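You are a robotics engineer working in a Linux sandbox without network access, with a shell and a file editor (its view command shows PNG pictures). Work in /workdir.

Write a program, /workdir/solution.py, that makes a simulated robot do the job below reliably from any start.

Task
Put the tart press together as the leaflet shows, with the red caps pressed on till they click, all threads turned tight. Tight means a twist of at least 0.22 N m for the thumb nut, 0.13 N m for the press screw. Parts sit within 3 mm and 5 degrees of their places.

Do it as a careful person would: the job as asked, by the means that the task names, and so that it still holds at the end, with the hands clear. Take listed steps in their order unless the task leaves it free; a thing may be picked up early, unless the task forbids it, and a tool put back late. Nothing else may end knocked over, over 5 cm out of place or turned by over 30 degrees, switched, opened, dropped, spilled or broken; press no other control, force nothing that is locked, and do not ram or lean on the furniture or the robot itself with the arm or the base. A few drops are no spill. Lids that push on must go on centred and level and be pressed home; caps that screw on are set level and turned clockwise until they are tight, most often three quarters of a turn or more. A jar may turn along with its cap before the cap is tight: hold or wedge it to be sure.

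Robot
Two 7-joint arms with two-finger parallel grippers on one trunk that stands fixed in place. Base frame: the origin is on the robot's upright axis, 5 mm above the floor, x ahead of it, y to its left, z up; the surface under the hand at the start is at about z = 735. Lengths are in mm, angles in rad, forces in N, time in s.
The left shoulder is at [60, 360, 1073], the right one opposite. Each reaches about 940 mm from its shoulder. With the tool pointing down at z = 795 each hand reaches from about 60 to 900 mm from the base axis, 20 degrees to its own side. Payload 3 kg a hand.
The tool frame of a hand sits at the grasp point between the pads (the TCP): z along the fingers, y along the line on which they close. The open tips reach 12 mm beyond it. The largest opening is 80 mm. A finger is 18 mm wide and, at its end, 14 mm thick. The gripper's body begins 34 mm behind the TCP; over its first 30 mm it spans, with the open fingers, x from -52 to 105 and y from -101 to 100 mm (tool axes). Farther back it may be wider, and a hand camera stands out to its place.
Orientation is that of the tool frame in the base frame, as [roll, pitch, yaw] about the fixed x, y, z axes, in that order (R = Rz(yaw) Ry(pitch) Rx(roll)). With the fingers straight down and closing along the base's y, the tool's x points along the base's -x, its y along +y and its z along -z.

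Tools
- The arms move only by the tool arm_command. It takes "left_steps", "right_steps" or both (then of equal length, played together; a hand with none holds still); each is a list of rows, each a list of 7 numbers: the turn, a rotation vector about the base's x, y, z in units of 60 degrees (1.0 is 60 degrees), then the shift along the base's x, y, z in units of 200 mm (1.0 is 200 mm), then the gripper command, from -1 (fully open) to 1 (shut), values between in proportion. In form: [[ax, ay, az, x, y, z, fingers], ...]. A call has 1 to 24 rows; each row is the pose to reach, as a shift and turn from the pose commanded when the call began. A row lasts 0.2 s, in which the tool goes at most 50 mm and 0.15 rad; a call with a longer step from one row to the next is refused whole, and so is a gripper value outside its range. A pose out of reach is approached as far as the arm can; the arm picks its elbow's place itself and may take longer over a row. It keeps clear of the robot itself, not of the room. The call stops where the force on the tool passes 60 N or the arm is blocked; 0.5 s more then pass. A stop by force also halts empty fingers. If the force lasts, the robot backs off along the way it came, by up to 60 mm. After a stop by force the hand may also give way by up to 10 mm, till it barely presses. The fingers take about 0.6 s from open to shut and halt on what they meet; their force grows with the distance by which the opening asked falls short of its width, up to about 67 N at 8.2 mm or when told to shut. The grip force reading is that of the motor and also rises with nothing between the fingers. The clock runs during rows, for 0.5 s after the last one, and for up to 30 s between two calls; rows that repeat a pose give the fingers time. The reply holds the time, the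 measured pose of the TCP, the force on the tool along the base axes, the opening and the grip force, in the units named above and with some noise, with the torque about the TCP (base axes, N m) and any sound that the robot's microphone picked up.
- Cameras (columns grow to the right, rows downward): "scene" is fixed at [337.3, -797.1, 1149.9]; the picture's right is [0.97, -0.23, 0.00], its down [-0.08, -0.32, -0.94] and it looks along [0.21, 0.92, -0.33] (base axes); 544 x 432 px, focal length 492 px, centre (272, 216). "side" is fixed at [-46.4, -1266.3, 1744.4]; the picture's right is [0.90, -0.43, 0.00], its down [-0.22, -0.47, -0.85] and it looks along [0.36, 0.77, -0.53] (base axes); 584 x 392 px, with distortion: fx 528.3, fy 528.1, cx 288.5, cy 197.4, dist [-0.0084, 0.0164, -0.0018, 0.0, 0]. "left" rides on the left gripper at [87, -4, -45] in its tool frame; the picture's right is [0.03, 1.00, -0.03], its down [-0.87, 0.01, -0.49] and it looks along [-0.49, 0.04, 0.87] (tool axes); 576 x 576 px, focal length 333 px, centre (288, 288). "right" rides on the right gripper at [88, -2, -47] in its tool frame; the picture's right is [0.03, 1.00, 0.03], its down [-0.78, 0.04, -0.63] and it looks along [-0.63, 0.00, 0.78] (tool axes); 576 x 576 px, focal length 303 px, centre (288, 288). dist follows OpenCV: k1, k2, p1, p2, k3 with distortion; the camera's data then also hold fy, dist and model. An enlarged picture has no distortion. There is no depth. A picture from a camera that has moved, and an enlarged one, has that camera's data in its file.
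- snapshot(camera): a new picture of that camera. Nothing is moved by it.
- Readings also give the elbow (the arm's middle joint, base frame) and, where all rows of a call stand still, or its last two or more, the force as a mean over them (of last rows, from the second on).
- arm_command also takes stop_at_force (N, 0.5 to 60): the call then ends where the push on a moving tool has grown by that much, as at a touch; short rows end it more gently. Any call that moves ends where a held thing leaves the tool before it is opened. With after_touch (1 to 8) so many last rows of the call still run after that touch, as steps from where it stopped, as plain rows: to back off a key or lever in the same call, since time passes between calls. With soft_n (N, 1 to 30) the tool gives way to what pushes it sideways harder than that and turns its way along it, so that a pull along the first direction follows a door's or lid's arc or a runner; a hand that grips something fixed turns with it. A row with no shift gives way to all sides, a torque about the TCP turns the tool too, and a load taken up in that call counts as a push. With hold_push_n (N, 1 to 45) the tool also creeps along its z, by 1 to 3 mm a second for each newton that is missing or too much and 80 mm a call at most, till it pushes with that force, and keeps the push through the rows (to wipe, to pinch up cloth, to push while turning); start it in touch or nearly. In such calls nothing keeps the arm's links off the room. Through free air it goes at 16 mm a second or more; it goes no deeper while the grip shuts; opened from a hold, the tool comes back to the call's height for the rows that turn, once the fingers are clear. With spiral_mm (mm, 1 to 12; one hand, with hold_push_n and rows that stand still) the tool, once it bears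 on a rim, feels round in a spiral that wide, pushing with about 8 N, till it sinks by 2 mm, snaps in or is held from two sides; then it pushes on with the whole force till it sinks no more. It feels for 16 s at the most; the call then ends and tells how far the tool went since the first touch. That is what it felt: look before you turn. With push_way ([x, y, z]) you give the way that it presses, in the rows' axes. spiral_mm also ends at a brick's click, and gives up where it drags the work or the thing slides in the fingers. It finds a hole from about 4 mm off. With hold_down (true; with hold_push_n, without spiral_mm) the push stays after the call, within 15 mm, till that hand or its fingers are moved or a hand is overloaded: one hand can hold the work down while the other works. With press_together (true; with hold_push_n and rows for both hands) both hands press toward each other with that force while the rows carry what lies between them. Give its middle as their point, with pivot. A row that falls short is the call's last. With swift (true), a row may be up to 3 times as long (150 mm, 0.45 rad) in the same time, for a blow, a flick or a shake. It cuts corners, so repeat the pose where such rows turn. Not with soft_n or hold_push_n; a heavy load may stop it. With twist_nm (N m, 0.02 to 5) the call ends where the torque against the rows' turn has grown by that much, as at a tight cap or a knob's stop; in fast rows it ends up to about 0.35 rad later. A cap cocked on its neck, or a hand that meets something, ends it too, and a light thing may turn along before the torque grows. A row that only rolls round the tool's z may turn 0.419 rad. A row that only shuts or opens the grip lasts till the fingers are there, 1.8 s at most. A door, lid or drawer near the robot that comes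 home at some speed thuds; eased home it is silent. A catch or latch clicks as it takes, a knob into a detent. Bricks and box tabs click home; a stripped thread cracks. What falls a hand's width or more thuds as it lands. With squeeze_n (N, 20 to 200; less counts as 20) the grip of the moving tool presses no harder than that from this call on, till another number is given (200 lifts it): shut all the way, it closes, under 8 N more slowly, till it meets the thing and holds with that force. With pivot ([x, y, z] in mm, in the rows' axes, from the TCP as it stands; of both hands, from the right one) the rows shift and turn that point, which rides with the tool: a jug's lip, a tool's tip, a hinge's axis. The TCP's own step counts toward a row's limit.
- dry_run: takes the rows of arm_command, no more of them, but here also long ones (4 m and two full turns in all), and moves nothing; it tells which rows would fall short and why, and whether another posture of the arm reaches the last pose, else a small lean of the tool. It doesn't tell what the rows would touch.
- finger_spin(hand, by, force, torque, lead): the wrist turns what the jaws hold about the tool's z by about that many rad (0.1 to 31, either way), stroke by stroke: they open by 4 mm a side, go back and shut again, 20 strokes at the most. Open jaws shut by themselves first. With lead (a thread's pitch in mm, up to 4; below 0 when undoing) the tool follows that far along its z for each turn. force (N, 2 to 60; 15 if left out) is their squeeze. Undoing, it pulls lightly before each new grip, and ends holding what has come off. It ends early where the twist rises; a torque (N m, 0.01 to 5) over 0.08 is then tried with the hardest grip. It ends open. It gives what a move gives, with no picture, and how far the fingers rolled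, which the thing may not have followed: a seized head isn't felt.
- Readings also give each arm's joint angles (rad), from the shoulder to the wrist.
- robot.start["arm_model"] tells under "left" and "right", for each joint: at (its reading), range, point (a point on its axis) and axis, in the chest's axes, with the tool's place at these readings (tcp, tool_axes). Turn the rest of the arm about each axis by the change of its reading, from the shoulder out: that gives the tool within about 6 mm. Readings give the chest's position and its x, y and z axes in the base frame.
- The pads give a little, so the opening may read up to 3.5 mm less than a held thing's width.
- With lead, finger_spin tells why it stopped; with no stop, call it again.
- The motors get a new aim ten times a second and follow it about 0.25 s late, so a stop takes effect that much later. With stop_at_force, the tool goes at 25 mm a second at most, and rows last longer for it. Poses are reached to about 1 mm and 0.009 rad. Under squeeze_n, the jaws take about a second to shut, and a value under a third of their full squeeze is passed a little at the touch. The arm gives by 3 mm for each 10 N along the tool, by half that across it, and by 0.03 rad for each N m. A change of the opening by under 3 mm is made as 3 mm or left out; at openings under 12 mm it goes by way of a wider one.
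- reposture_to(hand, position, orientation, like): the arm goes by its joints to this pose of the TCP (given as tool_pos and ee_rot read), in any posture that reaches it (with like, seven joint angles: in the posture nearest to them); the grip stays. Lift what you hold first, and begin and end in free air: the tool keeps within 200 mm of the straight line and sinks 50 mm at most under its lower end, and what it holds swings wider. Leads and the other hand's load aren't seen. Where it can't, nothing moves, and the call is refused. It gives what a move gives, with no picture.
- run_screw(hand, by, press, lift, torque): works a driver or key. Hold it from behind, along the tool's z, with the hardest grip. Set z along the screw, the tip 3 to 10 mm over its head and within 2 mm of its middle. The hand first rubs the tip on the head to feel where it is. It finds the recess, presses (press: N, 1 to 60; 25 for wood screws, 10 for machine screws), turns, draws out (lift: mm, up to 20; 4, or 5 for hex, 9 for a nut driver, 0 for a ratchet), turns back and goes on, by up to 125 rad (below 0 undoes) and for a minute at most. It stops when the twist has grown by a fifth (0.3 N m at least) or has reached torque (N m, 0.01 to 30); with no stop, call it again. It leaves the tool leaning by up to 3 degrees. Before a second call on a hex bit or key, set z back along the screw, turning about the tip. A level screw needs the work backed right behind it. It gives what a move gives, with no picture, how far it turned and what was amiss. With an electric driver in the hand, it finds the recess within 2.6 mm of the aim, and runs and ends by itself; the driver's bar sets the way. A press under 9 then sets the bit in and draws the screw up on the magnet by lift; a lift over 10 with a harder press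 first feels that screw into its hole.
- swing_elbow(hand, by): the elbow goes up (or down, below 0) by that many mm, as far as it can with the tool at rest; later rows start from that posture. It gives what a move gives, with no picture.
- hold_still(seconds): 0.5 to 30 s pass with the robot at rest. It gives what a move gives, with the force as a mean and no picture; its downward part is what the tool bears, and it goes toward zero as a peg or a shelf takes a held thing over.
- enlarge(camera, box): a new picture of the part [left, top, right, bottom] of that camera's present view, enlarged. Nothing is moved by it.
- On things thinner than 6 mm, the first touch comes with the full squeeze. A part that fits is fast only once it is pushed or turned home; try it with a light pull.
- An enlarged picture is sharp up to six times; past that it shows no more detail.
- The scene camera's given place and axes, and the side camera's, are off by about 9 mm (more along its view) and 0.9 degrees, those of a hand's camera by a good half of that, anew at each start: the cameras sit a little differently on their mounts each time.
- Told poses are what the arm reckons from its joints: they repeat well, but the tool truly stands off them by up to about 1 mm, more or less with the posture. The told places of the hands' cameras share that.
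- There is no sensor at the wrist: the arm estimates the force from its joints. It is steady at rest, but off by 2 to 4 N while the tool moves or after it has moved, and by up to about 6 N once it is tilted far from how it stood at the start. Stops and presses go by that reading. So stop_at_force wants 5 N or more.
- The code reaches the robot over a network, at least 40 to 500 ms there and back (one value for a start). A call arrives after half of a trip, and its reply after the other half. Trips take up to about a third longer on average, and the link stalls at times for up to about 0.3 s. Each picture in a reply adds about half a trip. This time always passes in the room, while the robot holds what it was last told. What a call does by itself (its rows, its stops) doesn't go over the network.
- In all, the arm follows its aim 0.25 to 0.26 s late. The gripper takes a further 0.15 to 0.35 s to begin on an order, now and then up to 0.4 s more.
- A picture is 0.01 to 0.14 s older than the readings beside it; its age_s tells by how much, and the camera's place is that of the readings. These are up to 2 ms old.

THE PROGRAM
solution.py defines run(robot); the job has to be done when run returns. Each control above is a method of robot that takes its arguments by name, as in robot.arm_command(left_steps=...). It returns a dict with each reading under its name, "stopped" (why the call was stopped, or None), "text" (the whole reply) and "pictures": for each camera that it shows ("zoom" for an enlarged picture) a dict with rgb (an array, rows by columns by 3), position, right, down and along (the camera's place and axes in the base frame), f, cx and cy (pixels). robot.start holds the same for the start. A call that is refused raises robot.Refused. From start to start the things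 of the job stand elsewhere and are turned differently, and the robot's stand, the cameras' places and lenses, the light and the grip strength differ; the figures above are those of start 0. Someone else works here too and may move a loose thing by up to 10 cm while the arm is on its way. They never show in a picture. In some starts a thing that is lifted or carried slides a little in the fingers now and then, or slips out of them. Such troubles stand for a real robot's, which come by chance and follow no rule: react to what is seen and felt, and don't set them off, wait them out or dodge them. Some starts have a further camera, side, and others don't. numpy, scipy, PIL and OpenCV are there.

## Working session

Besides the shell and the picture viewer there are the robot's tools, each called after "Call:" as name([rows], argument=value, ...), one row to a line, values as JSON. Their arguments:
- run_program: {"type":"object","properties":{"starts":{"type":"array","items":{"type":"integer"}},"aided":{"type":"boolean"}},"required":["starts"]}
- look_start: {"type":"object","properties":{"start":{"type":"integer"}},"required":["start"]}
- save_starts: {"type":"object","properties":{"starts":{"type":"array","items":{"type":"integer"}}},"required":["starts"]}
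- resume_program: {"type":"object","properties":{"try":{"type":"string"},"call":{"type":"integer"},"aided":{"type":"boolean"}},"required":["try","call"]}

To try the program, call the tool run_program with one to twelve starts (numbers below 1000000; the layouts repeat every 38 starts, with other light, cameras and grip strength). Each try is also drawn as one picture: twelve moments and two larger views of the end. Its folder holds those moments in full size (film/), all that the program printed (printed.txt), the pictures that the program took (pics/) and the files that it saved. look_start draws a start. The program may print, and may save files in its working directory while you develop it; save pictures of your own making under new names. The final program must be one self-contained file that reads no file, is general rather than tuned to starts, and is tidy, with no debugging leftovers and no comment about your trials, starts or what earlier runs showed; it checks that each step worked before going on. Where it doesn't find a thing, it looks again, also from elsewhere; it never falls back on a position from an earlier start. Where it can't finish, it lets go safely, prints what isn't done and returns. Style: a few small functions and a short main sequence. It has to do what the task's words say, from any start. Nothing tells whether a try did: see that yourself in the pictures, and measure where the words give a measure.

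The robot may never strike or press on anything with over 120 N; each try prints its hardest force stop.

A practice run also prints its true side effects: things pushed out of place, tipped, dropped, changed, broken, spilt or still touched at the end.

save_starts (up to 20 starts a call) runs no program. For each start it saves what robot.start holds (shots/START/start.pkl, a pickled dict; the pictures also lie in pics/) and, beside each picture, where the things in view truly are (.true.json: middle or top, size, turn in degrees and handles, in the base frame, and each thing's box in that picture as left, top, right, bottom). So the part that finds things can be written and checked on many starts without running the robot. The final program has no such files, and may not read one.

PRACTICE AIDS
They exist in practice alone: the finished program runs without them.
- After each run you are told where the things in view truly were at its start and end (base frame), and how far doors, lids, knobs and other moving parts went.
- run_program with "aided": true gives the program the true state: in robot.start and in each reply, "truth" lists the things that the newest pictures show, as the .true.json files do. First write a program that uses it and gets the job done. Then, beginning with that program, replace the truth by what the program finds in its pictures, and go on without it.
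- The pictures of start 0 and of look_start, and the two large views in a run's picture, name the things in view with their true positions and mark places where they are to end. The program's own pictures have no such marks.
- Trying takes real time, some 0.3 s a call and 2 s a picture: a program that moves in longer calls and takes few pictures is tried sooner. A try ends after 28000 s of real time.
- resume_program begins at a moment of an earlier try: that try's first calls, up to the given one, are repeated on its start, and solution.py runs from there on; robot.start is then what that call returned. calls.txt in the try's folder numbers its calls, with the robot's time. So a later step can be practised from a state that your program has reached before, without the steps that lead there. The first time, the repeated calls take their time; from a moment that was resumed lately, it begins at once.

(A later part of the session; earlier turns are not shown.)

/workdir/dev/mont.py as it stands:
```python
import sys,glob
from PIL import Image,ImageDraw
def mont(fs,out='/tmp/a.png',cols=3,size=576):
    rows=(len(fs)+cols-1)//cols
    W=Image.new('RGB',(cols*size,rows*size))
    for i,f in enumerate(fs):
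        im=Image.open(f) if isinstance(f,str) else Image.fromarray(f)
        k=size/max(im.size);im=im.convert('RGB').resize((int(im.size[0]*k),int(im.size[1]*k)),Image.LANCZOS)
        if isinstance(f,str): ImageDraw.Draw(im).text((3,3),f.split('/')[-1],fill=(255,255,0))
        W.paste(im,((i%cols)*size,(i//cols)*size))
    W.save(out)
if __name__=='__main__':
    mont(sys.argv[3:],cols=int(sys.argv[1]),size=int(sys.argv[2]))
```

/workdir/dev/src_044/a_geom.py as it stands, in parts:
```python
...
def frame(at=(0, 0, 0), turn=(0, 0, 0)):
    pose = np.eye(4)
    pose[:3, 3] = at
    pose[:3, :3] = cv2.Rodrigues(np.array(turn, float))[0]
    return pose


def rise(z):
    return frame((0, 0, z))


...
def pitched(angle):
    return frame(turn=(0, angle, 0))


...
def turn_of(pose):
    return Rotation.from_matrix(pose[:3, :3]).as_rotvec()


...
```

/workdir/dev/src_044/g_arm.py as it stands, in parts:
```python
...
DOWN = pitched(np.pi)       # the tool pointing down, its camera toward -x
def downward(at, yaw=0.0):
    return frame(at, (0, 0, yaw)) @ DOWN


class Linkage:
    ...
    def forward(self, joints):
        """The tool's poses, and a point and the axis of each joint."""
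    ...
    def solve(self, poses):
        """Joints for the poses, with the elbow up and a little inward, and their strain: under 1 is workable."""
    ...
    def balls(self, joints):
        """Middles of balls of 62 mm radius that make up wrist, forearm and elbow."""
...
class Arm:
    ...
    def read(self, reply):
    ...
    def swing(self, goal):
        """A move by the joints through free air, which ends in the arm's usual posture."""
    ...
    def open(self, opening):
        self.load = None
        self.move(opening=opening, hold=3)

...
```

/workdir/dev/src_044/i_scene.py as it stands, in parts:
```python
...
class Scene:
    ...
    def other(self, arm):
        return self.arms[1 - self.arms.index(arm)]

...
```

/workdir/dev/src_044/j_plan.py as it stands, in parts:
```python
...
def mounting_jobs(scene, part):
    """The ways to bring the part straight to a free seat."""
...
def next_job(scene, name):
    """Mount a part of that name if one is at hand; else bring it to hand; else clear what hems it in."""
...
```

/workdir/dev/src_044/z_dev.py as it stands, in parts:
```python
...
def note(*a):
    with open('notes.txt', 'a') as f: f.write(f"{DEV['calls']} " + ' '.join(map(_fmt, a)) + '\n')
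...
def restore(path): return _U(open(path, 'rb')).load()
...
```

```bash
cd /workdir; cat dev/src/g_arm.py
```

```text
# ---------------------------------------------------------------- the arms

DOWN = pitched(np.pi)       # the tool pointing down, its camera toward -x


def downward(at, yaw=0.0):
    return frame(at, (0, 0, yaw)) @ DOWN


class Linkage:
    """An arm's kinematics, for many postures at once."""

    def __init__(self, start, side):
        model = start["arm_model"][side]
        self.chest = frame(start["chest position"], turn_of(np.transpose(start["chest axes"])))
        self.tool = frame(model["tcp"], turn_of(np.transpose(model["tool_axes"])))
        self.at, self.range, self.point, self.axis = (np.array(model[key]) for key in ("at", "range", "point", "axis"))
        self.sign = 1 if side == "left" else -1

    def forward(self, joints):
        """The tool's poses, and a point and the axis of each joint."""
        poses, points, axes = np.tile(self.chest, (len(joints), 1, 1)), [], []
        for point, axis, angles in zip(self.point, self.axis, (joints - self.at).T):
            step = np.tile(np.eye(4), (len(joints), 1, 1))
            step[:, :3, :3] = Rotation.from_rotvec(angles[:, None] * axis).as_matrix()
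            step[:, :3, 3] = point - step[:, :3, :3] @ point
            poses = poses @ step
            points.append(poses[:, :3] @ (*point, 1))
            axes.append(poses[:, :3, :3] @ axis)
        return poses @ self.tool, np.stack(points, 1), np.stack(axes, 1)

    def solve(self, poses):
        """Joints for the poses, with the elbow up and a little inward, and their strain: under 1 is workable."""
        poses, rule = np.array(poses), np.array([0, 0.3, 1, 0, 0, 0, 0])
        joints = np.tile([0, 0.3, 0, 2, 0, 0.9, -0.8], (len(poses), 1))
        for _ in range(25):
            now, points, axes = self.forward(joints)
            miss = np.c_[(poses - now)[:, :3, 3] / 300,
                         Rotation.from_matrix((poses @ inv(now))[:, :3, :3]).as_rotvec(), -joints @ rule]
            slopes = np.dstack([np.cross(axes, now[:, None, :3, 3] - points) / 300, axes, np.tile(rule, (len(poses), 1))])
            step = np.linalg.solve(slopes @ slopes.transpose(0, 2, 1) + 1e-3 * np.eye(7), slopes @ miss[..., None])[..., 0]
            joints += np.c_[step[:, :6].clip(-0.3, 0.3), step[:, 6]]
        middle = self.range.mean(1)
        joints = (joints - middle + np.pi) % (2 * np.pi) - np.pi + middle
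        spare = np.minimum(joints - self.range[:, 0], self.range[:, 1] - joints)
        spare[:, 3] = np.minimum(joints[:, 3] - 0.5, 0.1 + 5 * spare[:, 3])
        spare[:, 5] = np.minimum(2 * joints[:, 5] - 0.2, spare[:, 5])       # the wrist locks up when straight
        return joints, np.maximum((0.7 - spare.min(1)) / 0.6, norm(miss, axis=1) / 0.003)

    def balls(self, joints):
        """Middles of balls of 62 mm radius that make up wrist, forearm and elbow."""
        _, points, axes = self.forward(joints)
        wrist, elbow = points[:, 5], points[:, 3]
        return np.stack([wrist + share * (elbow - wrist) + self.sign * side * axes[:, 5]
                         for share in (0, 0.2, 0.4) for side in (-70, 30)]
                        + [elbow + side * axes[:, 3] for side in (-55, 55)], 1)


class Arm:
    def __init__(self, robot, side):
        self.robot, self.side, self.links = robot, side, Linkage(robot.start, side)
        self.sign = self.links.sign
        self.rest, self.shoulder = downward((350, 330 * self.sign, 1100)), (60, 360 * self.sign)
        self.mount = np.eye(4)      # how the camera stands off its told place
        self.fingers, self.clicked = -1.0, False
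        self.load = None            # the part that it holds, in the hand's frame
        self.read(robot.start)
        self.aim = self.pose

    def read(self, reply):
        def reading(name):
            return np.array(reply[f"{self.side}_{name}"])

        self.pose = frame(reading("tool_pos"), Rotation.from_euler("xyz", reading("ee_rot")).as_rotvec())
        self.force, self.torque = reading("contact_force"), reading("wrist_torque")
        self.opening = float(reading("gripper_width"))
        self.roll = reading("joint angles")[-1] * self.links.axis[-1] @ self.links.tool[:3, 2]
        self.joints = reading("joint angles")  # dev
        self.clicked |= any(sound in str(reply.get("heard")) for sound in ("snap", "click"))

    def call(self, control, **arguments):
        try:
            return getattr(self.robot, control)(**arguments)
        except self.robot.Refused as refusal:
            raise Refusal(f"the robot refused a move: {refusal}") from None

    def arrive(self, reply, aim):
        """Take in a move's reply. Where the move fell short, the robot goes on from the pose it reached."""
        self.read(reply)
        miss = inv(aim) @ self.pose
        strayed = norm(miss[:3, 3]) > 3 + 0.6 * norm(self.force) or norm(turn_of(miss)) > 0.05
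        if (strayed or reply['stopped']) and 'as much as was asked' not in str(reply['stopped']): note('   move', self.side, miss[:3, 3], turn_of(miss) * 1000, self.force)  # dev
        self.aim = self.pose if strayed or reply["stopped"] else aim
        if self.load and (self.opening < 4 or "left the tool" in str(reply["stopped"])):
            name, self.load = self.load.name, None
            raise Slip(f"the {name} slipped out of the fingers")

    def look(self):
        return View(self.robot.snapshot(camera=self.side)["pictures"][self.side], self)

    def move(self, *goals, opening=None, step=45, turn_step=0.13, hold=0, **options):
        """Go straight through these poses and stay for so many rows. Returns the last reply."""
        if opening is not None:
            self.fingers = float(np.clip(1 - opening / 40, -1, 1))
        poses = [self.aim]
        for start, goal in zip([self.aim, *goals], goals):
            shift, turn = (goal - start)[:3, 3], turn_of(inv(start) @ goal)
            shares = np.linspace(0, 1, int(max(norm(shift) / step, norm(turn) / turn_step)) + 2)[1:]
            poses += [frame(shift * share) @ start @ frame(turn=turn * share) for share in shares]
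        poses = poses[1:] + poses[-1:] * hold
        for first in range(0, len(poses), 22):
            leg = poses[first:first + 22]
            rows = [[*(turn_of(pose @ inv(self.aim)) * 3 / np.pi).tolist(),
                     *((pose - self.aim)[:3, 3] / 200).tolist(), self.fingers] for pose in leg]
            reply = self.call("arm_command", **{f"{self.side}_steps": rows}, **options)
            self.arrive(reply, leg[-1])
            if self.aim is not leg[-1]:
                break
        return reply

    def go(self, goal, **options):
        """A straight move through free air; back again if the hand is held up."""
        start = self.aim
        for _ in range(3):
            if self.move(goal, **options)["stopped"]:
                break
            if norm((self.pose - goal)[:3, 3]) < 4:
                return
            if norm(self.force) > 12:
                self.move(start)
                break
            self.aim = self.pose
        raise Trouble(f"the {self.side} hand did not get where it was sent")

    def swing(self, goal):
        """A move by the joints through free air, which ends in the arm's usual posture."""
        angles = Rotation.from_matrix(goal[:3, :3]).as_euler("xyz")
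        self.arrive(self.call("reposture_to", hand=self.side, position=goal[:3, 3].tolist(), orientation=angles.tolist(),
                              like=self.links.solve([goal])[0][0].tolist()), goal)
        if abs(self.joints - self.links.solve([goal])[0][0]).max() > .1: note('  posture', self.joints, self.links.solve([goal]))  # dev
        if norm((self.pose - goal)[:3, 3]) > 8:
            raise Trouble(f"the {self.side} arm did not get where it was sent")

    def feel(self, goal, force=6, step=3):
        """Go slowly toward the goal till the hand meets something. Returns whether it did."""
        start = self.aim
        touched = bool(self.move(goal, step=step, stop_at_force=force)["stopped"])
        if touched:
            way = unit((goal - start)[:3, 3])
            self.aim = frame(way * (way @ (self.pose - goal)[:3, 3])) @ goal
        return touched

    def land(self, goal, force=6, step=3):
        """Feel toward the goal, and once more after a touch, since the force reading can mislead."""
        return self.feel(goal, force, step) and self.feel(goal, force, step)

    def grip(self, squeeze):
        self.move(opening=0, hold=7, squeeze_n=squeeze)

    def open(self, opening):
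        self.load = None
        self.move(opening=opening, hold=3)

    def spin(self, angle, lead, torque):
        """Turn what is between the fingers clockwise. Returns how far they rolled, and whether they were stopped."""
        reply = self.call("finger_spin", hand=self.side, by=angle, lead=min(lead, 4), torque=torque, force=25)
        self.read(reply)
        self.aim = self.pose
        if reply['stopped']: note('  spin stop', str(reply['stopped'])[:90])  # dev
        return reply["fingers rolled"], bool(reply["stopped"])

    def twist(self, torque, width):
        """Grip what is between the fingers and try it slowly clockwise. Returns whether it withstands the torque."""
        self.grip(3000 * torque / width)
        before = self.torque[2]
        stopped = self.move(self.aim @ yawed(0.32), turn_step=0.015, twist_nm=torque)["stopped"]
        return self.opening > width - 6 and (bool(stopped) or self.torque[2] - max(before, 0) > torque)
```

```bash
cd /workdir; cat dev/src/b_parts.py; grep -h -A1 "down screw" runs/04[0-4]_start*/notes.txt | grep -v "^--" | cut -c1-100 | paste - - | cut -c1-170; grep -h "seated screw" runs/04[0-4]_start*/notes.txt | cut -c1-70 | paste - - | cut -c1-150
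```

```text
# ---------------------------------------------------------------- the parts, at scale 1

POST_X, RING_X, POST_TOP, PLATE = 105, 48, 122, 20
SLAB = ((-125, -17, 0), (125, 17, 12))
SHAPES = {
    "base": Shape(pair(RING_X, [(34, 0), (34, 7)])
                  + pair(POST_X, [(5.9, 0), (5.9, 101.6), (4, 101.6), (4, 120.3), (3, POST_TOP)]),
                  pair(RING_X, [(28.8, 0), (28.8, 3.8), (30, 7)]), [((-144.3, -49.5, -PLATE), (144.3, 49.5, 0))]),
    "die": Shape([(0, [(27.9, 0), (27.9, 19)])], [(0, [(17.3, 6.2), (22.7, 19)])]),
    "tin": Shape([(0, [(17.1, 0), (23.8, 18)])], [(0, [(16.7, 2.8), (23, 18)])]),
    "plunger": Shape([(0, [(15.3, 0), (22.5, 20), (11, 20), (11, 36), (4.95, 36), (4.95, 56.7), (3, 59.2)])]),
    "sleeve": Shape([(0, [(12.95, 0), (12.95, 44.6)])], [(0, [(6.5, 0), (6.5, 44.6)])]),
    "ram bar": Bar([], pair(POST_X, [(9.8, 0), (9.8, 11), (10.8, 12)])
                   + pair(RING_X, [(5.5, 0), (5.5, 11), (6.5, 12)])
                   + [(0, [(7.4, 0), (7.4, 11), (8.4, 12)])], [SLAB]),
    "bush": Shape([(0, [(8.9, 0), (8.9, 11.2), (13.4, 11.2), (13.4, 20.8)])], [(0, [(6.5, 0), (6.5, 20.8)])]),
    "cap": Shape([(0, [(10.95, 0), (10.95, 15), (8, 18)])], [(0, [(5.7, 0), (5, 11)])]),
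    "pad": Shape([(0, [(7, 0), (7, 8), (11.95, 8), (11.95, 17), (11, 18)])]),
    "bridge": Bar([(0, [(13.9, 12), (13.9, 15.5)])],
                  pair(POST_X, [(4.5, 0), (4.5, 11), (5.5, 12)]) + [(0, [(7, 0), (7, 14.5), (8.3, 15.5)])], [SLAB]),
    "nut": Shape([(0, [(8.2, 0), (8.2, 5.5), (15.3, 5.5), (15.3, 16)])], [(0, [(4.4, 0), (4.4, 16)])]),
    "screw": Screw([(0, [(3.3, 0), (6.1, 2), (6.1, 56), (24.5, 61.2), (24.5, 73.7), (11.7, 76)])]),
}


@dataclass
class Kind:
    colour: str
    rim: float          # height of its clearest level edge
    seats: tuple        # x of its seats on the base
    level: float        # height of its seats over the plate
    entry: float        # height over the plate at which it can first touch
    play: float         # how far off it may be, and still find its way in
    tips: float         # height of the fingertips on the part
    width: float        # its width there
    proud: float = 0    # how far it stands over its seat till it is pressed or turned home
    lead: float = 0     # of its thread
    tight: float = 0    # N m
    squeeze: float = 40
    lean: float = 0     # of the hand on it


RINGS, POSTS = (-RING_X, RING_X), (-POST_X, POST_X)
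KINDS = {               # in the leaflet's order
    "die": Kind("grey", 19, RINGS, 0, 7, 2, 9, 56),
    "tin": Kind("dark", 18, RINGS, 6.2, 12, 2, 13.5, 48, squeeze=20),
    "plunger": Kind("grey", 20, RINGS, 10, 15, 2, 23, 22),
    "sleeve": Kind("black", 44.6, POSTS, 0, POST_TOP, 0.7, 32, 26),
    "ram bar": Kind("grey", 12, (0,), 45, POST_TOP, 2, 2, 34, squeeze=200, lean=0.35),
    "bush": Kind("brass", 20.8, POSTS, 46, POST_TOP, 0.7, 11, 27, proud=7),
    "cap": Kind("red", 15, RINGS, 57.5, 68, 1.2, 4, 22, proud=2, squeeze=200),
    "pad": Kind("blue", 17, (0,), 49, 57, 1, 9.5, 24, proud=1),
    "bridge": Kind("green", 12, (0,), 101, POST_TOP, 1, 2, 34, squeeze=200),
    "nut": Kind("dark", 16, POSTS, 113, POST_TOP, 0.8, 4, 31, proud=8, lead=1.25, tight=0.22),
    "screw": Kind("black", 73.7, (0,), 69.3, 119, 2, 59, 48, proud=41, lead=10, tight=0.13, squeeze=30, lean=-0.55),
}


@dataclass(eq=False)
class Thing:
    name: str
    shape: Shape
    pose: np.ndarray
    score: float = 0.0

    @property
    def at(self):
        return self.pose[:3, 3]

    @property
    def cloud(self):
        return apply(self.pose, self.shape.cloud)

    @property
    def middle(self):
        return self.cloud.mean(0)

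    def put(self, pose):
        return Thing(self.name, self.shape, pose)


def clouds(things):
    return np.vstack([np.zeros(3), *(thing.cloud for thing in things)])


1115   down screw [0.00 0.00] [-0.57 0.49 32.23] [-0.90 0.80 1.20]	1117   thread -1.30 0.00 [0.00 1.30 0.30]
1027   down screw [0.00 0.00] [-0.33 -0.04 32.87] [-0.70 1.70 1.20]	1029   thread -1.20 0.00 [0.20 3.40 1.20]
1177   down screw [0.00 0.00] [0.59 1.04 33.23] [3.00 3.70 -0.20]	1179   thread -1.10 0.00 [3.40 5.60 -0.40]
782   down screw [0.00 0.00] [-0.04 0.89 41.01] [-1.00 0.70 -0.50]	784   thread -1.30 0.00 [-1.30 2.20 -1.90]
1174   down screw [0.00 0.00] [0.95 0.55 31.66] [2.90 -1.80 1.00]	1176   thread -1.20 0.00 [2.20 -1.70 0.60]
818   down screw [0.00 0.00] [0.14 1.06 38.42] [-0.80 0.70 -1.60]	820   thread -1.20 0.00 [-0.20 0.50 -0.20]
1042   down screw [0.00 0.00] [-0.45 0.82 39.24] [-0.40 -0.70 0.70]	1044   thread -0.90 0.00 [0.80 0.20 0.10]
983   down screw [0.00 0.00] [0.46 -0.74 43.54] [1.70 0.40 0.80]	986   down screw [0.00 0.00] [0.26 -0.04 45.44] [1.90 0.30 -0.50]
987   travel 230.00	995   down screw [0.00 0.00] [0.54 -0.92 43.32] [1.40 0.40 -0.30]
998   down screw [0.00 0.00] [0.44 0.38 44.22] [1.10 1.30 0.40]	1001   down screw [1.00 0.00] [1.94 0.18 45.22] [0.70 1.30 0.80]
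1004   down screw [0.50 0.87] [1.74 1.28 45.72] [2.10 1.30 -0.50]	1007   down screw [-0.50 0.87] [-0.36 1.78 45.82] [1.60 0.80 -0.10]
1010   down screw [-1.00 0.00] [-1.66 -0.42 45.62] [1.60 1.30 0.60]	1013   down screw [-0.50 -0.87] [-0.56 -1.12 45.32] [0.70 1.00 -0.10]
1016   down screw [0.50 -0.87] [1.24 -0.82 45.32] [1.50 1.70 0.40]	1019   down screw [2.00 0.00] [3.94 -0.02 46.82] [1.70 1.20 -0.10]
1022   down screw [1.62 1.18] [2.94 2.28 45.62] [1.00 1.30 -1.30]	1025   down screw [0.62 1.90] [1.54 3.48 45.42] [2.20 0.80 -0.70]
1028   down screw [-0.62 1.90] [-1.86 -0.22 43.82] [0.30 -0.20 -1.60]	1031   down screw [-1.62 1.18] [-1.86 -0.32 43.82] [5.50 2.50 -5.50]
1034   down screw [-2.00 0.00] [-1.86 -0.32 43.82] [1.80 1.30 -2.90]	1037   down screw [-1.62 -1.18] [-1.86 -0.42 43.92] [1.10 3.60 -2.60]
1040   down screw [-0.62 -1.90] [-1.86 -0.32 43.92] [1.00 1.50 -1.60]	1043   down screw [0.62 -1.90] [-1.76 -0.32 43.92] [-2.10 1.00 -2.10]
1046   down screw [1.62 -1.18] [-1.76 -0.32 43.92] [-0.50 0.40 -1.90]	1047   TROUBLE the screw does not go in
875   down screw [0.00 0.00] [1.21 0.85 36.34] [-2.50 0.00 1.00]	877   thread -1.20 0.00 [0.10 0.60 3.10]
736   down screw [0.00 0.00] [0.37 0.72 42.51] [-3.70 1.00 1.50]	738   thread -1.30 0.00 [-0.30 -0.50 2.60]
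974   down screw [0.00 0.00] [0.20 -0.68 42.73] [1.40 1.00 1.30]	976   thread -0.90 0.00 [0.10 -0.50 -0.10]
851   down screw [0.00 0.00] [-0.25 -0.49 42.89] [1.30 1.80 -2.20]	853   thread -2.30 9.10 [-0.50 2.80 -2.20]
856   down screw [0.00 0.00] [-0.75 -0.89 33.19] [-5.40 1.00 0.00]	858   thread -1.00 0.00 [-1.40 3.10 -2.10]
1152   down screw [0.00 0.00] [0.39 0.81 40.18] [0.20 1.90 3.10]	1154   thread -1.10 0.00 [-0.20 2.70 2.30]
869   down screw [0.00 0.00] [0.78 1.04 37.27] [4.40 1.40 1.00]	871   thread -1.10 0.00 [3.30 2.80 0.50]
1156   down screw [0.00 0.00] [0.68 1.03 45.80] [-1.30 1.80 -0.40]	1158   thread -1.20 0.00 [-0.60 2.60 1.80]
938   down screw [0.00 0.00] [0.65 1.11 47.96] [3.10 0.40 2.20]	940   thread -1.20 0.00 [1.70 -1.80 0.60]
770   down screw [0.00 0.00] [0.40 -0.16 41.97] [0.70 -1.90 2.10]	772   thread -1.40 0.00 [-0.40 -1.80 -1.10]
831   down screw [0.00 0.00] [-0.08 0.05 32.71] [-1.50 0.00 -1.40]	833   thread -1.10 0.00 [0.80 -1.00 -1.50]
1123   seated screw [0.41 -0.06 30.64] [-1.22 -7.20] 0.51	1169   seated screw [-0.03 0.12 -1.76] [1.72 -6.12] 0.42
1035   seated screw [0.60 -0.01 31.24] [-1.26 -11.93] 0.52	1081   seated screw [0.42 -0.24 -0.29] [-10.94 -17.18] 0.50
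1185   seated screw [0.53 -0.38 32.89] [-7.53 -3.70] 0.51	1238   seated screw [0.49 0.40 -0.36] [0.25 -6.65] 0.47
790   seated screw [0.22 -0.09 39.84] [-4.51 0.03] 0.50	844   seated screw [0.11 0.05 -0.89] [-4.42 -1.42] 0.47
1182   seated screw [0.39 -0.00 30.65] [1.17 -0.87] 0.50	1228   seated screw [-0.10 0.37 -0.23] [8.67 5.09] 0.48
826   seated screw [0.21 -0.33 36.96] [0.70 0.69] 0.47	883   seated screw [-0.05 -0.09 -1.52] [1.44 4.33] 0.48
1050   seated screw [0.13 -0.05 38.60] [-0.33 0.51] 0.49	1112   seated screw [0.13 -0.34 -0.01] [-7.16 4.67] 0.53
883   seated screw [0.33 -0.23 34.81] [-6.45 -4.94] 0.57	936   seated screw [0.07 -0.01 -0.86] [-6.51 -6.05] 0.42
744   seated screw [0.34 -0.26 41.15] [-0.91 -7.61] 0.54	798   seated screw [-0.03 -0.03 -0.97] [1.57 -8.02] 0.55
982   seated screw [-0.38 0.39 42.08] [6.06 -2.62] 0.45	1043   seated screw [-0.20 0.41 -0.68] [12.46 -3.26] 0.39
864   seated screw [-0.12 -0.11 31.64] [-0.80 -2.64] 0.46	918   seated screw [-0.14 -0.47 -0.80] [-8.00 -4.47] 0.50
1160   seated screw [0.37 0.08 39.19] [2.47 -3.48] 0.43	1215   seated screw [0.33 0.41 0.60] [9.50 -8.43] 0.40
877   seated screw [-0.03 -0.52 36.21] [-4.07 1.66] 0.52	935   seated screw [-0.20 -0.06 -1.06] [-2.06 6.29] 0.50
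1164   seated screw [0.59 0.13 44.16] [0.02 -8.02] 0.50	1225   seated screw [0.03 0.21 -1.69] [3.53 -6.35] 0.50
946   seated screw [0.16 0.02 47.24] [1.68 -0.89] 0.45	778   seated screw [-0.02 0.38 40.46] [8.66 1.00] 0.50
832   seated screw [0.00 -0.23 0.24] [4.43 0.68] 0.56	839   seated screw [0.42 0.13 32.05] [1.10 -10.36] 0.53
892   seated screw [0.01 0.17 -0.96] [4.25 -11.35] 0.43	
```

```bash
cd /workdir; sed -n 708,724p runs/044_start27/calls.txt | cut -c1-330; cat dev/off.py | head -70
```

```text
708 1724.1 s reposture_to
709 1725.4 s arm_command
710 1725.6 s snapshot
711 1727.0 s arm_command
712 1730.7 s reposture_to
713 1731.7 s arm_command
714 1732.6 s arm_command
715 1734.5 s reposture_to
716 1736.8 s reposture_to
717 1738.4 s reposture_to
718 1740.9 s arm_command
719 1742.1 s arm_command
720 1744.9 s reposture_to
721 1746.0 s arm_command
722 1747.0 s arm_command
723 1749.6 s reposture_to
724 1751.3 s arm_command
# offline helpers: load sources and logged pictures
import glob,pickle,types,sys,time,numpy as np,cv2
sys.path.insert(0,'/workdir/dev')
from mont import mont
np.set_printoptions(precision=2,suppress=True,linewidth=200)
for f in sorted(glob.glob('/workdir/dev/src/[a-y]*.py')): exec(compile(open(f).read(),f,'exec'))
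def load(path):
    L=pickle.load(open(path,'rb'));arms={s:types.SimpleNamespace(side=s,mount=np.eye(4),sign=1 if s=='left' else -1) for s in('left','right')};V=[];truth=None
    for l in L:
        if not isinstance(l,dict): truth=l;continue
        a=arms[l['side']];a.pose=np.eye(4);a.pose[:3,:3]=l['R'];a.pose[:3,3]=l['p'];a.opening=l['w']
        if 'mount' in l: a.mount=l['mount']
        
        if l['rgb'].ndim<3: l['rgb']=cv2.imdecode(l['rgb'],1)
        v=View(l,a);v.rgb=l['rgb'];v.tag=l['tag'];V.append(v)
    return V,arms,truth
def overlay(v,things,others=()):
    im=v.rgb.copy()
    for t in things:
        for u in v.outline(t.shape,t.pose,others)[1]: cv2.circle(im,tuple((u*16).round().astype(int)),12,(255,0,255),-1,cv2.LINE_AA,4)
    return im
NAMES={'press die':'die','fluted tart tin':'tin','press plunger':'plunger','stop sleeve':'sleeve','guide bush':'bush','ram bar':'ram bar','thrust pad':'pad','press bridge':'bridge','plunger cap':'cap','thumb nut':'nut'}
def views_of(run,st):
    import json,re
    start=pickle.load(open(f'/workdir/shots/{st}/start.pkl','rb')); robot=types.SimpleNamespace(start=start)
    arms={s:Arm(robot,s) for s in('left','right')}; off={s:inv(View(start['pictures'][s],a).told)@a.pose for s,a in arms.items()}; cal={}
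    for l in open(run+'/notes.txt'):
        if ' cal ' in l: cal[l.split()[2]]=np.array([float(x) for x in re.findall(r'-?\d+\.\d+',l)])/[1,1,1,1e3,1e3,1e3,1,1,1,1e3,1e3]
    V=[]
    for f in sorted(glob.glob(run+'/pics/*.json')):
        n,side=f.split('/')[-1][:-5].split('_')
        if int(n)==0 or side not in arms: continue
        pic=json.load(open(f)); pic['rgb']=cv2.imread(f[:-4]+'png')[...,::-1].copy(); a=arms[side]; a.mount=frame(cal[side][:3],cal[side][3:6])
        v=View(pic,a); v.hand=v.told@off[side]; v.rgb=pic['rgb']; v.tag=int(n); V.append(v.mask_hand())
    return V,(cal['left']+cal['right'])/2
def survey_of(st):
    if st not in (0,1,3,5,6,8,10,11):
        V,n=views_of(glob.glob(f'/workdir/runs/01[67]_start{st}')[0],st)
        return V[:7]+V[10:17],frame(n[6:9],(0,0,n[9])),n[10],None
    M=pickle.load(open('/workdir/dev/cal.pkl','rb'))
    V,arms,truth=load(f'/workdir/runs/008_start{st}/log.pkl')
    for s in arms: arms[s].mount=frame(M[st,s][:3],M[st,s][3:6])
    n=(M[st,'left']+M[st,'right'])/2
    return [v.mask_hand() for v in V[:7]+V[8:15]],frame(n[6:9],(0,0,n[9])),n[10],truth

def note(*a): print(*a)
def show(*a): pass
class _U(pickle.Unpickler):
    def persistent_load(self, n): return None if n in ('robot','image') else globals()[n]
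def restore(path):
    sc=_U(open(path,"rb")).load()
    for a in sc.arms: a.shoulder=(60,360*a.sign)
    return sc
class _P(pickle.Pickler):
    def persistent_id(self, o):
        if isinstance(o, type) and globals().get(o.__name__) is o and o.__module__ == Arm.__module__: return o.__name__
def scene_of(st):
    import os
    path=f'/workdir/dev/scene{st}.pkl'
    if os.path.exists(path):
        sc=restore(path); sc.shapes={n:s.scaled(sc.scale) for n,s in SHAPES.items()}
        for p in sc.loose: p.shape=sc.shapes[p.name]
        return sc
    views,pose,scale,truth=survey_of(st)
    robot=types.SimpleNamespace(start=pickle.load(open(f'/workdir/shots/{st}/start.pkl','rb')))
    self=Scene.__new__(Scene); self.arms=[Arm(robot,s) for s in('left','right')]
    for a in self.arms: a.robot=None; a.pose=a.aim=a.rest
    self.loose,self.placed,self.scale,self.snags,self.pending=[],[],scale,[],None
    self.shapes = {name: shape.scaled(self.scale) for name, shape in SHAPES.items()}
    self.base = Thing("base", self.shapes["base"], pose); self.table = pose[2,3] - PLATE * self.scale
```

```bash
cd /workdir; cat > dev/t16.py <<'E'
exec(open('/workdir/dev/off.py').read())
sc=restore('/workdir/runs/044_start27/s710.pkl')
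job=next_job(sc,'screw'); arm=job.arm
print(job.action,arm.side,job.cost,job.take)
print('range',arm.links.range.T)
print('now',arm.pose,arm.joints)
for a in sc.arms: print(a.side,a.pose[:3,3],a.joints)
goal=rise(70)@job.take
for h in (0,140,230):
    up,over=[rise(max(sc.table+h-p[2,3],0))@p for p in (arm.aim,goal)]
    print(h,*arm.links.solve([up,over]))
joints=np.linspace(*arm.links.solve([up,over])[0],30);path=arm.links.forward(joints)[0]
for n in (0,7,14,21,25,29): print(n,path[n][:3,3],path[n][:3,2],joints[n],*arm.links.solve([path[n]]))
for j in mounting_jobs(sc,job.part): print(j.arm.side,j.cost)
E
OMP_NUM_THREADS=1 python3 dev/t16.py; sed -n 1,70p dev/src/z_dev.py
```

```text
mount left 4.805319712658035 [[   0.74    0.2     0.65  572.84]
 [   0.15   -0.98    0.13 -203.81]
 [   0.66    0.     -0.75  760.93]
 [   0.      0.      0.      1.  ]]
range [[-2.86 -1.73 -2.86  0.1  -2.86 -0.58 -3.65]
 [ 2.86  1.73  2.86  3.04  2.86  3.12  2.08]]
now [[  -1.    -0.    -0.   350.5]
 [  -0.     1.     0.   330. ]
 [   0.     0.    -1.  1100. ]
 [   0.     0.     0.     1. ]] [-0.23 -0.9   0.28  2.73  0.22  1.3  -0.12]
left [ 350.5  330.  1100. ] [-0.23 -0.9   0.28  2.73  0.22  1.3  -0.12]
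right [591.5 180.9 941.7] [ 0.94  0.83 -0.23  1.17  0.18  1.17  0.36]
0 [[-0.22 -0.9   0.27  2.73  0.22  1.3  -0.11]
 [ 1.13  0.91 -0.27  1.46 -0.78  0.66 -1.35]] [0. 0.]
140 [[-0.22 -0.9   0.27  2.73  0.22  1.3  -0.11]
 [ 1.11  0.82 -0.25  1.49 -0.79  0.7  -1.39]] [0. 0.]
230 [[-0.22 -0.9   0.27  2.73  0.22  1.3  -0.11]
 [ 1.09  0.67 -0.2   1.5  -0.76  0.81 -1.49]] [0. 0.]
0 [ 350.  330. 1100.] [-0. -0. -1.] [-0.22 -0.9   0.27  2.73  0.22  1.3  -0.11] [[-0.22 -0.9   0.27  2.73  0.22  1.3  -0.11]] [0.]
7 [ 450.59  266.29 1132.4 ] [ 0.06  0.08 -0.99] [ 0.1  -0.52  0.16  2.43 -0.02  1.18 -0.44] [[ 0.1  -0.52  0.16  2.43 -0.02  1.18 -0.44]] [0.]
14 [ 549.23  159.7  1118.8 ] [ 0.18  0.16 -0.97] [ 0.41 -0.14  0.04  2.14 -0.25  1.06 -0.78] [[ 0.41 -0.14  0.04  2.14 -0.25  1.06 -0.78]] [0.]
21 [ 606.28    6.23 1062.63] [ 0.37  0.21 -0.9 ] [ 0.73  0.24 -0.07  1.84 -0.49  0.94 -1.11] [[ 0.73  0.24 -0.07  1.84 -0.49  0.94 -1.11]] [0.]
25 [ 605.37  -96.74 1016.42] [ 0.51  0.2  -0.84] [ 0.91  0.46 -0.14  1.67 -0.63  0.88 -1.3 ] [[ 0.91  0.46 -0.14  1.67 -0.63  0.88 -1.3 ]] [0.]
29 [ 572.84 -203.81  962.87] [ 0.65  0.13 -0.75] [ 1.09  0.67 -0.2   1.5  -0.76  0.81 -1.49] [[ 1.09  0.67 -0.2   1.5  -0.76  0.81 -1.49]] [0.]
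left 4.805319712658035
right inf


# ---- dev hooks
import pickle, os, time, traceback, io
np.set_printoptions(precision=2, suppress=True, linewidth=220)
DEV = dict(calls=0, time=0, shown=0, t0=time.time(), log=[])
def _fmt(x):
    if isinstance(x, (float, np.floating)): return f'{x:.2f}'
    if isinstance(x, (list, tuple)): return '(' + ' '.join(map(_fmt, x)) + ')'
    if isinstance(x, np.ndarray) and x.ndim == 1: return '[' + ' '.join(map(_fmt, x)) + ']'
    return str(x)
def note(*a):
    with open('notes.txt', 'a') as f: f.write(f"{DEV['calls']} " + ' '.join(map(_fmt, a)) + '\n')
def heard(reply):
    return {k: v for k, v in reply.items() if k not in DEV['keys'] and 'mean force' not in k and 'stops so far' not in k and 'as much as was asked' not in str(v)}
def show(view, *things):
    im = np.clip(np.exp(view.image) - 20, 0, 255).astype('u1')
    for t in things:
        for u in view.outline(t.shape, t.pose)[1]: cv2.circle(im, tuple((u * 16).round().astype(int)), 10, (255, 0, 255), -1, cv2.LINE_AA, 4)
    DEV['shown'] += 1
    cv2.imwrite(f"o{DEV['calls']:03d}_{DEV['shown']:03d}.jpg", im[..., ::-1])
class _P(pickle.Pickler):
    def persistent_id(self, o):
        if isinstance(o, _Spy): return 'robot'
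        if isinstance(o, np.ndarray) and o.shape == (576, 576, 3): return 'image'
        if isinstance(o, type) and globals().get(o.__name__) is o and o.__module__ == Arm.__module__: return o.__name__
class _U(pickle.Unpickler):
    def persistent_load(self, n): return DEV.get(n) if n in ('robot', 'image') else globals()[n]
def keep(state, name=''):
    note('== keep', name, 'sim', DEV['time'], 'real', time.time() - DEV['t0'])
    with open(f"s{DEV['calls']:03d}.pkl", 'wb') as f: _P(f).dump(state)
def restore(path): return _U(open(path, 'rb')).load()
class _Spy:
    def __init__(s, robot): s.r = robot; s.start = robot.start; s.Refused = robot.Refused
    def __getattr__(s, n):
        def call(**k):
            DEV['calls'] += 1
            r = getattr(s.r, n)(**k)
            DEV['time'] = r.get('time_s', DEV['time']); DEV['truth'] = r.get('truth', DEV.get('truth'))
            if 'time_s' in r:
                DEV['last'] = r
                if heard(r): note('   *', n, heard(r))
            return r
        return call
_look = Arm.look
def _logged_look(self):
    pic = self.robot.snapshot(camera=self.side)['pictures'][self.side]
    DEV['log'].append(dict(pic, rgb=cv2.imencode('.png', pic['rgb'])[1], tag=DEV['calls'], p=self.pose[:3, 3], R=self.pose[:3, :3], w=self.opening, side=self.side, mount=self.mount, truth=DEV.get('truth')))
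    return View(pic, self)
Arm.look = _logged_look
_run, _Scene = run, Scene
def run(robot):
    DEV['robot'] = spy = _Spy(robot)
    DEV['keys'] = set(robot.start) | {'stopped', 'text', 'pictures', 'truth'} | {f"{s} joints allow a turn about the tool's z of" for s in ('left', 'right')}
    DEV['keys'] = {k for k in DEV['keys'] if 'sound' not in k and 'heard' not in k}
    if robot.start.get('time_s', 1) > 0:
        path = open('/workdir/dev/resume.txt').read().strip(); old = restore(path); DEV['calls'] = int(path.split('/s')[-1][:-4])
        def init(self, arms):
            for new, o in zip(arms, old.arms): o.__dict__ = {**new.__dict__, **o.__dict__}
            self.__dict__.update(old.__dict__); arms[:] = old.arms
            DEV['log'] = L = pickle.load(open(os.path.dirname(path) + '/log.pkl', 'rb'))[:17]
            self.first_images = [View(dict(l, rgb=cv2.imdecode(l['rgb'], 1)), arms[0]).image for l in L[:7] + L[10:17]]
        Scene.__init__ = init
    try:
        if os.path.exists('/workdir/dev/exp.py'): exec(open('/workdir/dev/exp.py').read(), globals())
        _run(spy)
    except Exception:
        note('\n'.join(l for l in traceback.format_exc().splitlines()[4:] if '^^' not in l and '~~' not in l)); print(traceback.format_exc()[-100:])
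    note('== end sim', DEV['time'], 'real', time.time() - DEV['t0'])
    pickle.dump(DEV['log'], open('log.pkl', 'wb'))
```

```bash
cd /workdir; cat > dev/t16.py <<'E'
exec(open('/workdir/dev/off.py').read())
sc=restore('/workdir/runs/044_start27/s710.pkl')
job=next_job(sc,'screw'); arm=job.arm; o=sc.other(arm)
goal=rise(70)@job.take
up,over=[rise(max(sc.table+230-p[2,3],0))@p for p in (arm.aim,goal)]
joints=np.linspace(*arm.links.solve([up,over])[0],30);B=arm.links.balls(joints)
for n in (14,21,25,29): print(n,norm((B[n]-o.rest[:3,3])[:,:2],axis=1),B[n][:2])
print(norm((arm.links.balls(arm.links.solve([job.take])[0])[0]-o.rest[:3,3])[:,:2],axis=1))
for at in ((350,-80),(450,-100),(527,-153),(580,-230),(600,-330),(600,0),(500,0),(400,0)):
    P=[downward((*at,760),y) for y in np.arange(8)*np.pi/4]; J,s=arm.links.solve(P)
    print(at,norm((arm.links.balls(J)-o.rest[:3,3])[...,:2],axis=2).min(1).round(),s.round(1))
E
OMP_NUM_THREADS=1 python3 dev/t16.py; grep -n "rest" dev/src/[a-i]*.py | cut -c1-160; grep -h "refused" runs/0[34]*/notes.txt | cut -d' ' -f2- | sort | uniq -c | cut -c1-170
```

```text
14 [449.41 538.77 480.26 563.33 520.69 596.81 682.89 757.88] [[ 401.76  116.42 1297.27]
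 [ 453.46  198.74 1320.74]]
21 [333.33 407.56 370.32 434.3  417.67 471.59 584.45 649.16] [[ 427.25   -5.74 1215.18]
 [ 498.98   49.36 1257.83]]
25 [257.08 315.04 300.77 344.7  354.67 386.43 525.44 578.51] [[ 412.34  -80.6  1150.4 ]
 [ 489.27  -47.41 1205.  ]]
29 [181.7  212.16 237.39 249.47 300.53 300.14 477.52 511.39] [[ 374.1  -149.9  1077.15]
 [ 449.11 -142.41 1142.85]]
[196.19 213.5  238.79 236.96 289.58 273.89 425.42 452.3 ]
(350, -80) [288. 288. 288. 288. 288. 288. 288. 288.] [0.3 0.4 1.6 0.3 0.3 0.3 0.3 0.3]
(450, -100) [232. 232. 232. 232. 232. 232. 232. 232.] [0.  0.2 1.5 0.5 0.  0.  0.  0. ]
(527, -153) [186. 186. 186. 186. 186. 186. 186. 186.] [0.  0.1 1.4 0.6 0.  0.  0.  0. ]
(580, -230) [157. 157. 157. 157. 157. 157. 157. 157.] [0.6 0.6 1.5 0.6 0.6 0.6 0.6 0.6]
(600, -330) [41. 48. 67. 40. 73. 55. 50. 44.] [353.2 374.5 428.1 299.5 444.7 396.2 380.5 361.4]
(600, 0) [332. 332. 332. 332. 332. 332. 332. 332.] [0. 0. 1. 1. 0. 0. 0. 0.]
(500, 0) [314. 314. 314. 314. 314. 314. 314. 314.] [0.1 0.1 1.2 0.8 0.1 0.1 0.1 0.1]
(400, 0) [331. 331. 331. 331. 331. 331. 331. 331.] [0.5 0.5 1.4 0.6 0.5 0.5 0.5 0.5]
dev/src/b_parts.py:29:    rim: float          # height of its clearest level edge
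dev/src/c_vision.py:69:        """How far along each normal the clearest near edge lies, in pixels; nan for none."""
dev/src/f_find.py:12:def nearest_views(views, points, count=3):
dev/src/f_find.py:34:    """The thing refined on its nearest views; its edges and colour add to its score."""
dev/src/f_find.py:35:    views = nearest_views(views, thing.cloud)
dev/src/f_find.py:56:def resting_poses(shape):
dev/src/f_find.py:87:def find_resting(edges, name, shape, floor, known, taken, count):
dev/src/f_find.py:88:    """A turned part in any of its resting poses, sought at the unexplained spots of its colour."""
dev/src/f_find.py:91:        views = nearest_views(edges.views, spot[None])
dev/src/f_find.py:92:        for rest in resting_poses(shape):
dev/src/f_find.py:93:            things = [best_shift(Thing(name, shape, frame(spot) @ pose), views, shifts, 2.5, fill=1) for pose in all_round(rest)]
dev/src/f_find.py:99:    """Lists of things like the guess: some for the ways of resting on the floor, and some for being propped up."""
dev/src/f_find.py:107:    return ([[guess.put(frame(floor) @ pose) for pose in all_round(rest)] for rest in resting_poses(guess.shape)],
dev/src/f_find.py:112:    """The part as close views show it. It is taken to rest on the floor, unless propped up it fits much better."""
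dev/src/f_find.py:122:        return (thing.score - 0.3) * count * (0.75 + 0.25 * (thing in resting) + 0.03 * thing.pose[2, 2])
dev/src/f_find.py:124:    rests, props = likely_fits(guess, floor)
dev/src/f_find.py:126:    resting = list(fitted(rests, level_shifts(24, 2), (3, 3, 0.5, 0, 0, 0.2)))
dev/src/f_find.py:127:    if guess.shape.boxes: note('   sides', [max(evidence(thing) for thing in resting[n:n + 9]) for n in range(0, len(resting), 9)])  # dev
dev/src/f_find.py:128:    return max(*resting, *fitted(props, shifts, (3, 3, 3, 0.2, 0.2, 0.2)), key=evidence)
dev/src/f_find.py:155:        views = nearest_views(edges.views, apply(pose, card.cloud), 4)
dev/src/g_arm.py:63:        self.rest, self.shoulder = downward((350, 330 * self.sign, 1100)), (60, 360 * self.sign)
dev/src/i_scene.py:13:            arm.swing(arm.rest)
dev/src/i_scene.py:17:            arm.swing(arm.rest)
dev/src/i_scene.py:28:        """Find the parts that stand upright, the wooden block, the parts that lie, and the rest."""
dev/src/i_scene.py:36:                                find_resting(edges, name, self.shapes[name], edges.cells(0)[::3, ::3], known, taken, 6)
dev/src/i_scene.py:62:                     *find_resting(edges, name, self.shapes[name], self.floor(edges.cells(0)[::3, ::3]), known, taken, 12)]
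     13   TROUBLE the robot refused a move: it found no way there; nothing moved
      1   TROUBLE the robot refused a move: row 1 steps farther than a row can; nothing moved
      1 FAILED the robot refused a move: it found no way there; nothing moved
      7 skip the robot refused a move: it found no way there; nothing moved
```

```bash
cd /workdir; cat > dev/exp.py <<'E'
def _run(robot):
    L,R=Arm(robot,'left'),Arm(robot,'right')
    for a in (L,R): a.swing(a.rest)
    P=np.array([[0.74,0.2,0.65,572.84],[0.15,-0.98,0.13,-203.81],[0.66,0,-0.75,963],[0,0,0,1]]); P=frame(P[:3,3],turn_of(P))
    def test(arm,other,P,tag=''):
        J,s=arm.links.solve([P]); B=arm.links.balls(J)[0]
        try: arm.swing(P); r='ok'
        except Trouble as t: r=str(t)[-40:]
        note(tag,arm.side,P[:3,3].round(),P[:3,2],'j',J[0][:2],'tcp',norm((P-other.pose)[:2,3]).round(),'ball',norm((B-other.pose[:3,3])[:,:2],axis=1).min().round(),r)
        if r=='ok': arm.swing(arm.rest)
        return r=='ok'
    test(L,R,P); test(L,R,rise(-60)@P)
    R.swing(downward((300,-450,1100))); test(L,R,P,'far'); R.swing(R.rest)
    rng=np.random.default_rng(0); n=0
    while n<44:
        arm,other=(L,R) if n%2 else (R,L)
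        P=frame((rng.uniform(330,720),-arm.sign*rng.uniform(0,280),965),(0,0,rng.uniform(0,6.28)))@pitched(rng.choice([0,.35,-.55,.7,-.7,.95]))@DOWN
        J,s=arm.links.solve([P,rise(-200)@P]); d=norm((arm.links.balls(J)[1]-other.rest[:3,3])[:,:2],axis=1).min()
        if s.max()<1 and norm((P-other.rest)[:2,3])>250 and d<265:
            n+=1
            if not test(arm,other,P,int(d)):
                other.swing(downward((250,390*other.sign,1100))); test(arm,other,P,'   far'); other.swing(other.rest)
E
sed -n 1,126p dev/src/i_scene.py
```

```text
# ---------------------------------------------------------------- what is where

class Scene:
    """The table, the press so far, the loose parts and what else stands about."""

    def __init__(self, arms):
        self.arms, self.loose, self.placed, self.clutter = arms, [], [], []
        self.pending = None         # the job whose part may be in its place, but is not yet known to be home
        self.mounted = {}           # by name, the job that set such a part in last
        self.snags = []             # poses of the hand at which a job went wrong
        views, bases = [], []
        for arm in arms:
            arm.swing(arm.rest)
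        for arm in arms:
            views += survey(arm)
            bases.append(calibrate(arm, views[-len(SURVEY):]))
            arm.swing(arm.rest)
        *at, yaw, self.scale = np.mean(bases, 0)
        self.shapes = {name: shape.scaled(self.scale) for name, shape in SHAPES.items()}
        self.base = Thing("base", self.shapes["base"], frame(at, (0, 0, yaw)))
        self.table = at[2] - PLATE * self.scale
        self.first_images = [view.image for view in views]
        edges = EdgeMap(views, self.table, *WORK_AREA)
        self.wall, self.leaflet = find_wall(views, self.table), find_leaflet(edges, self.scale)
        self.read_table(edges)

    def read_table(self, edges):
        """Find the parts that stand upright, the wooden block, the parts that lie, and the rest."""
        taken = self.taken([self.base], 3)
        self.loose = pick_out([part for name in list(KINDS)[:-1] for part in self.standing(edges, name)
                               if part.score > 0.6 and taken(part.cloud).mean() < 0.4], self.missing())
        known = [self.base, *self.loose]
        known += find_block(edges, self.scale, self.taken(known, 12))
        taken = self.taken(known, 5)
        self.loose += pick_out([part for name in set(self.missing()) if not self.shapes[name].boxes for part in
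                                find_resting(edges, name, self.shapes[name], edges.cells(0)[::3, ::3], known, taken, 6)
                                if part.score > 1.4 and taken(part.cloud).mean() < 0.4], self.missing())
        self.read_clutter(edges)

    def read_clutter(self, edges):
        known = [self.base, *self.loose]
        self.clutter = find_block(edges, self.scale, self.taken(known, 12))
        self.clutter += find_dishes(edges, self.taken(known + self.clutter, 12))
        note('loose', len(self.loose), [(t.name[:3], int(t.at[0]), int(t.at[1]), t.score) for t in (self.clutter[:1] + self.loose[::-1])])  # dev

    def missing(self):
        wanted = Counter(name for name in KINDS for _ in self.free_seats(name))
        return list((wanted - Counter(part.name for part in self.loose)).elements())

    def standing(self, edges, name, foot=0):
        return find_standing(edges, name, self.shapes[name], KINDS[name].rim * self.scale, KINDS[name].colour, 8, foot)

    def guesses(self, edges, name):
        """The likeliest places of a part that has gone astray, which may also lie on the base or a bar."""
        known = [part for part in self.press if part.name == name]
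        known += [part for part in self.loose if not part.shape.boxes or KINDS[part.name].colour == KINDS[name].colour]
        taken = self.taken(known + self.clutter, 4, -20)
        if self.shapes[name].boxes:
            found = [part for foot in (0, 10, 20) for part in self.standing(edges, name, foot)]
        else:
            found = [*self.standing(edges, name),
                     *find_resting(edges, name, self.shapes[name], self.floor(edges.cells(0)[::3, ::3]), known, taken, 12)]
        return pick_out([part for part in found if taken(part.cloud).mean() < 0.4], [name] * 4)

    def floor(self, points):
        """The points, brought to the height of the table, or of the base or bar that is there."""
        heights = np.full(points.shape[:-1], self.table)
        for thing in self.press + self.loose:
            for _, corner in thing.shape.boxes:
                over = (abs(apply(inv(thing.pose), points)) < corner)[..., :2].all(-1)
                heights = np.maximum(heights, over * (thing.at[2] + corner[2]))
        return np.concatenate([points[..., :2], heights[..., None]], -1)

    def sunk(self, part):
        """Whether the part would be inside the table, the base or a bar, and so cannot be there."""
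        return np.mean((self.floor(part.cloud) - part.cloud)[:, 2] > 3) > 0.2

    def taken(self, things, margin, border=0):
        """A test for places that lie on these things, or by the leaflet or the wall."""
        def test(points):
            card = apply(inv(self.leaflet.pose), points)
            return ((tree.query(points[..., :2], distance_upper_bound=margin)[0] < margin)
                    | (card[..., 0] > -margin) & (abs(card[..., 1]) < self.leaflet.shape.radius + margin)
                    | (apply(inv(self.wall), points)[..., 1] > -25 - margin - border))

        tree = cKDTree(clouds(things)[:, :2])
        return test

    @property
    def press(self):
        return [self.base] + [part.put(self.base.pose @ part.pose) for part in self.placed]

    def obstacles(self, but=None):
        return clouds(thing for thing in [self.leaflet, *self.clutter, *self.press, *self.loose] if thing is not but)

    def around(self, part):
        return [thing for thing in self.press + self.loose if thing is not part and cdist(thing.cloud, part.cloud).min() < 80]

    def other(self, arm):
        return self.arms[1 - self.arms.index(arm)]

    def width(self, part):
        return 2 * part.shape.radius if part.shape.boxes else KINDS[part.name].width * self.scale

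    def is_upset(self, bar):
        return bar.shape is not self.shapes[bar.name]

    def seat(self, name, x):
        return self.base.pose @ frame(np.array([x, 0, KINDS[name].level]) * self.scale)

    def seat_for(self, job):
        name = job.part.name
        return min((self.seat(name, x) for x in KINDS[name].seats), key=lambda seat: norm(seat - job.place))

    def free_seats(self, name):
        return [x for x in KINDS[name].seats
                if not any(part.name == name and abs(part.at[0] - x) < 20 for part in self.placed)]

    def sight_base(self, view, others=()):
        """Take the base's place from this view, as the arm reckons it in its present posture."""
        seen = refine(self.base, [view], (1, 1, 1, 0, 0, 0.005), (2, 1.2, 0.7), [*self.press[1:], *others])
        note('  base', seen.at - self.base.at, turn_of(seen.pose @ inv(self.base.pose))[2] * 1000, seen.score)  # dev
        if seen.score > 0.3:
            self.base = seen
```

Call:
run_program(starts=[65], aided=true)

```text
start 65: the program ran to its end; ended at 349 s after 106 calls; force stops 0; side effects: none; picture: runs/045_start65/film.png
truly, at the start (base frame, mm): press die middle [755.0, 462.0, 742.0], turned 51.0 degrees; fluted tart tin middle [848.0, -236.0, 741.0], turned 21.0 degrees; press plunger middle [609.0, -92.0, 761.0], turned -165.0 degrees; stop sleeve middle [658.0, -334.0, 754.0], turned -172.0 degrees; guide bush middle [433.0, 126.0, 743.0], turned 177.0 degrees; press die middle [578.0, 301.0, 742.0], turned -79.0 degrees; fluted tart tin middle [366.0, 38.0, 741.0], turned 112.0 degrees; press plunger middle [750.0, 359.0, 761.0], turned -83.0 degrees; stop sleeve middle [467.0, 167.0, 754.0], turned -162.0 degrees; guide bush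 middle [785.0, -211.0, 743.0], turned 42.0 degrees; ram bar middle [708.0, 138.0, 739.0], turned -98.0 degrees; thrust pad middle [477.0, 258.0, 741.0], turned -45.0 degrees; press bridge middle [779.0, -6.0, 741.0], turned 100.0 degrees; plunger cap middle [432.0, -90.0, 741.0], turned 46.0 degrees; thumb nut middle [715.0, -140.0, 741.0], turned 166.0 degrees; plunger cap middle [650.0, 510.0, 741.0], turned 116.0 degrees
truly, at the end (base frame, mm): press die middle [755.0, 462.0, 742.0], turned 51.0 degrees; fluted tart tin middle [848.0, -236.0, 741.0], turned 21.0 degrees; press plunger middle [609.0, -92.0, 761.0], turned -165.0 degrees; stop sleeve middle [658.0, -334.0, 754.0], turned -172.0 degrees; guide bush middle [433.0, 126.0, 743.0], turned 177.0 degrees; press die middle [578.0, 301.0, 742.0], turned -79.0 degrees; fluted tart tin middle [366.0, 38.0, 741.0], turned 112.0 degrees; press plunger middle [750.0, 359.0, 761.0], turned -83.0 degrees; stop sleeve middle [467.0, 167.0, 754.0], turned -162.0 degrees; guide bush middle [785.0, -211.0, 743.0], turned 42.0 degrees; ram bar middle [708.0, 138.0, 739.0], turned -98.0 degrees; thrust pad middle [477.0, 258.0, 741.0], turned -45.0 degrees; press bridge middle [779.0, -6.0, 741.0], turned 100.0 degrees; plunger cap middle [432.0, -90.0, 741.0], turned 46.0 degrees; thumb nut middle [715.0, -140.0, 741.0], turned 166.0 degrees; plunger cap middle [650.0, 510.0, 741.0], turned 116.0 degrees
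```

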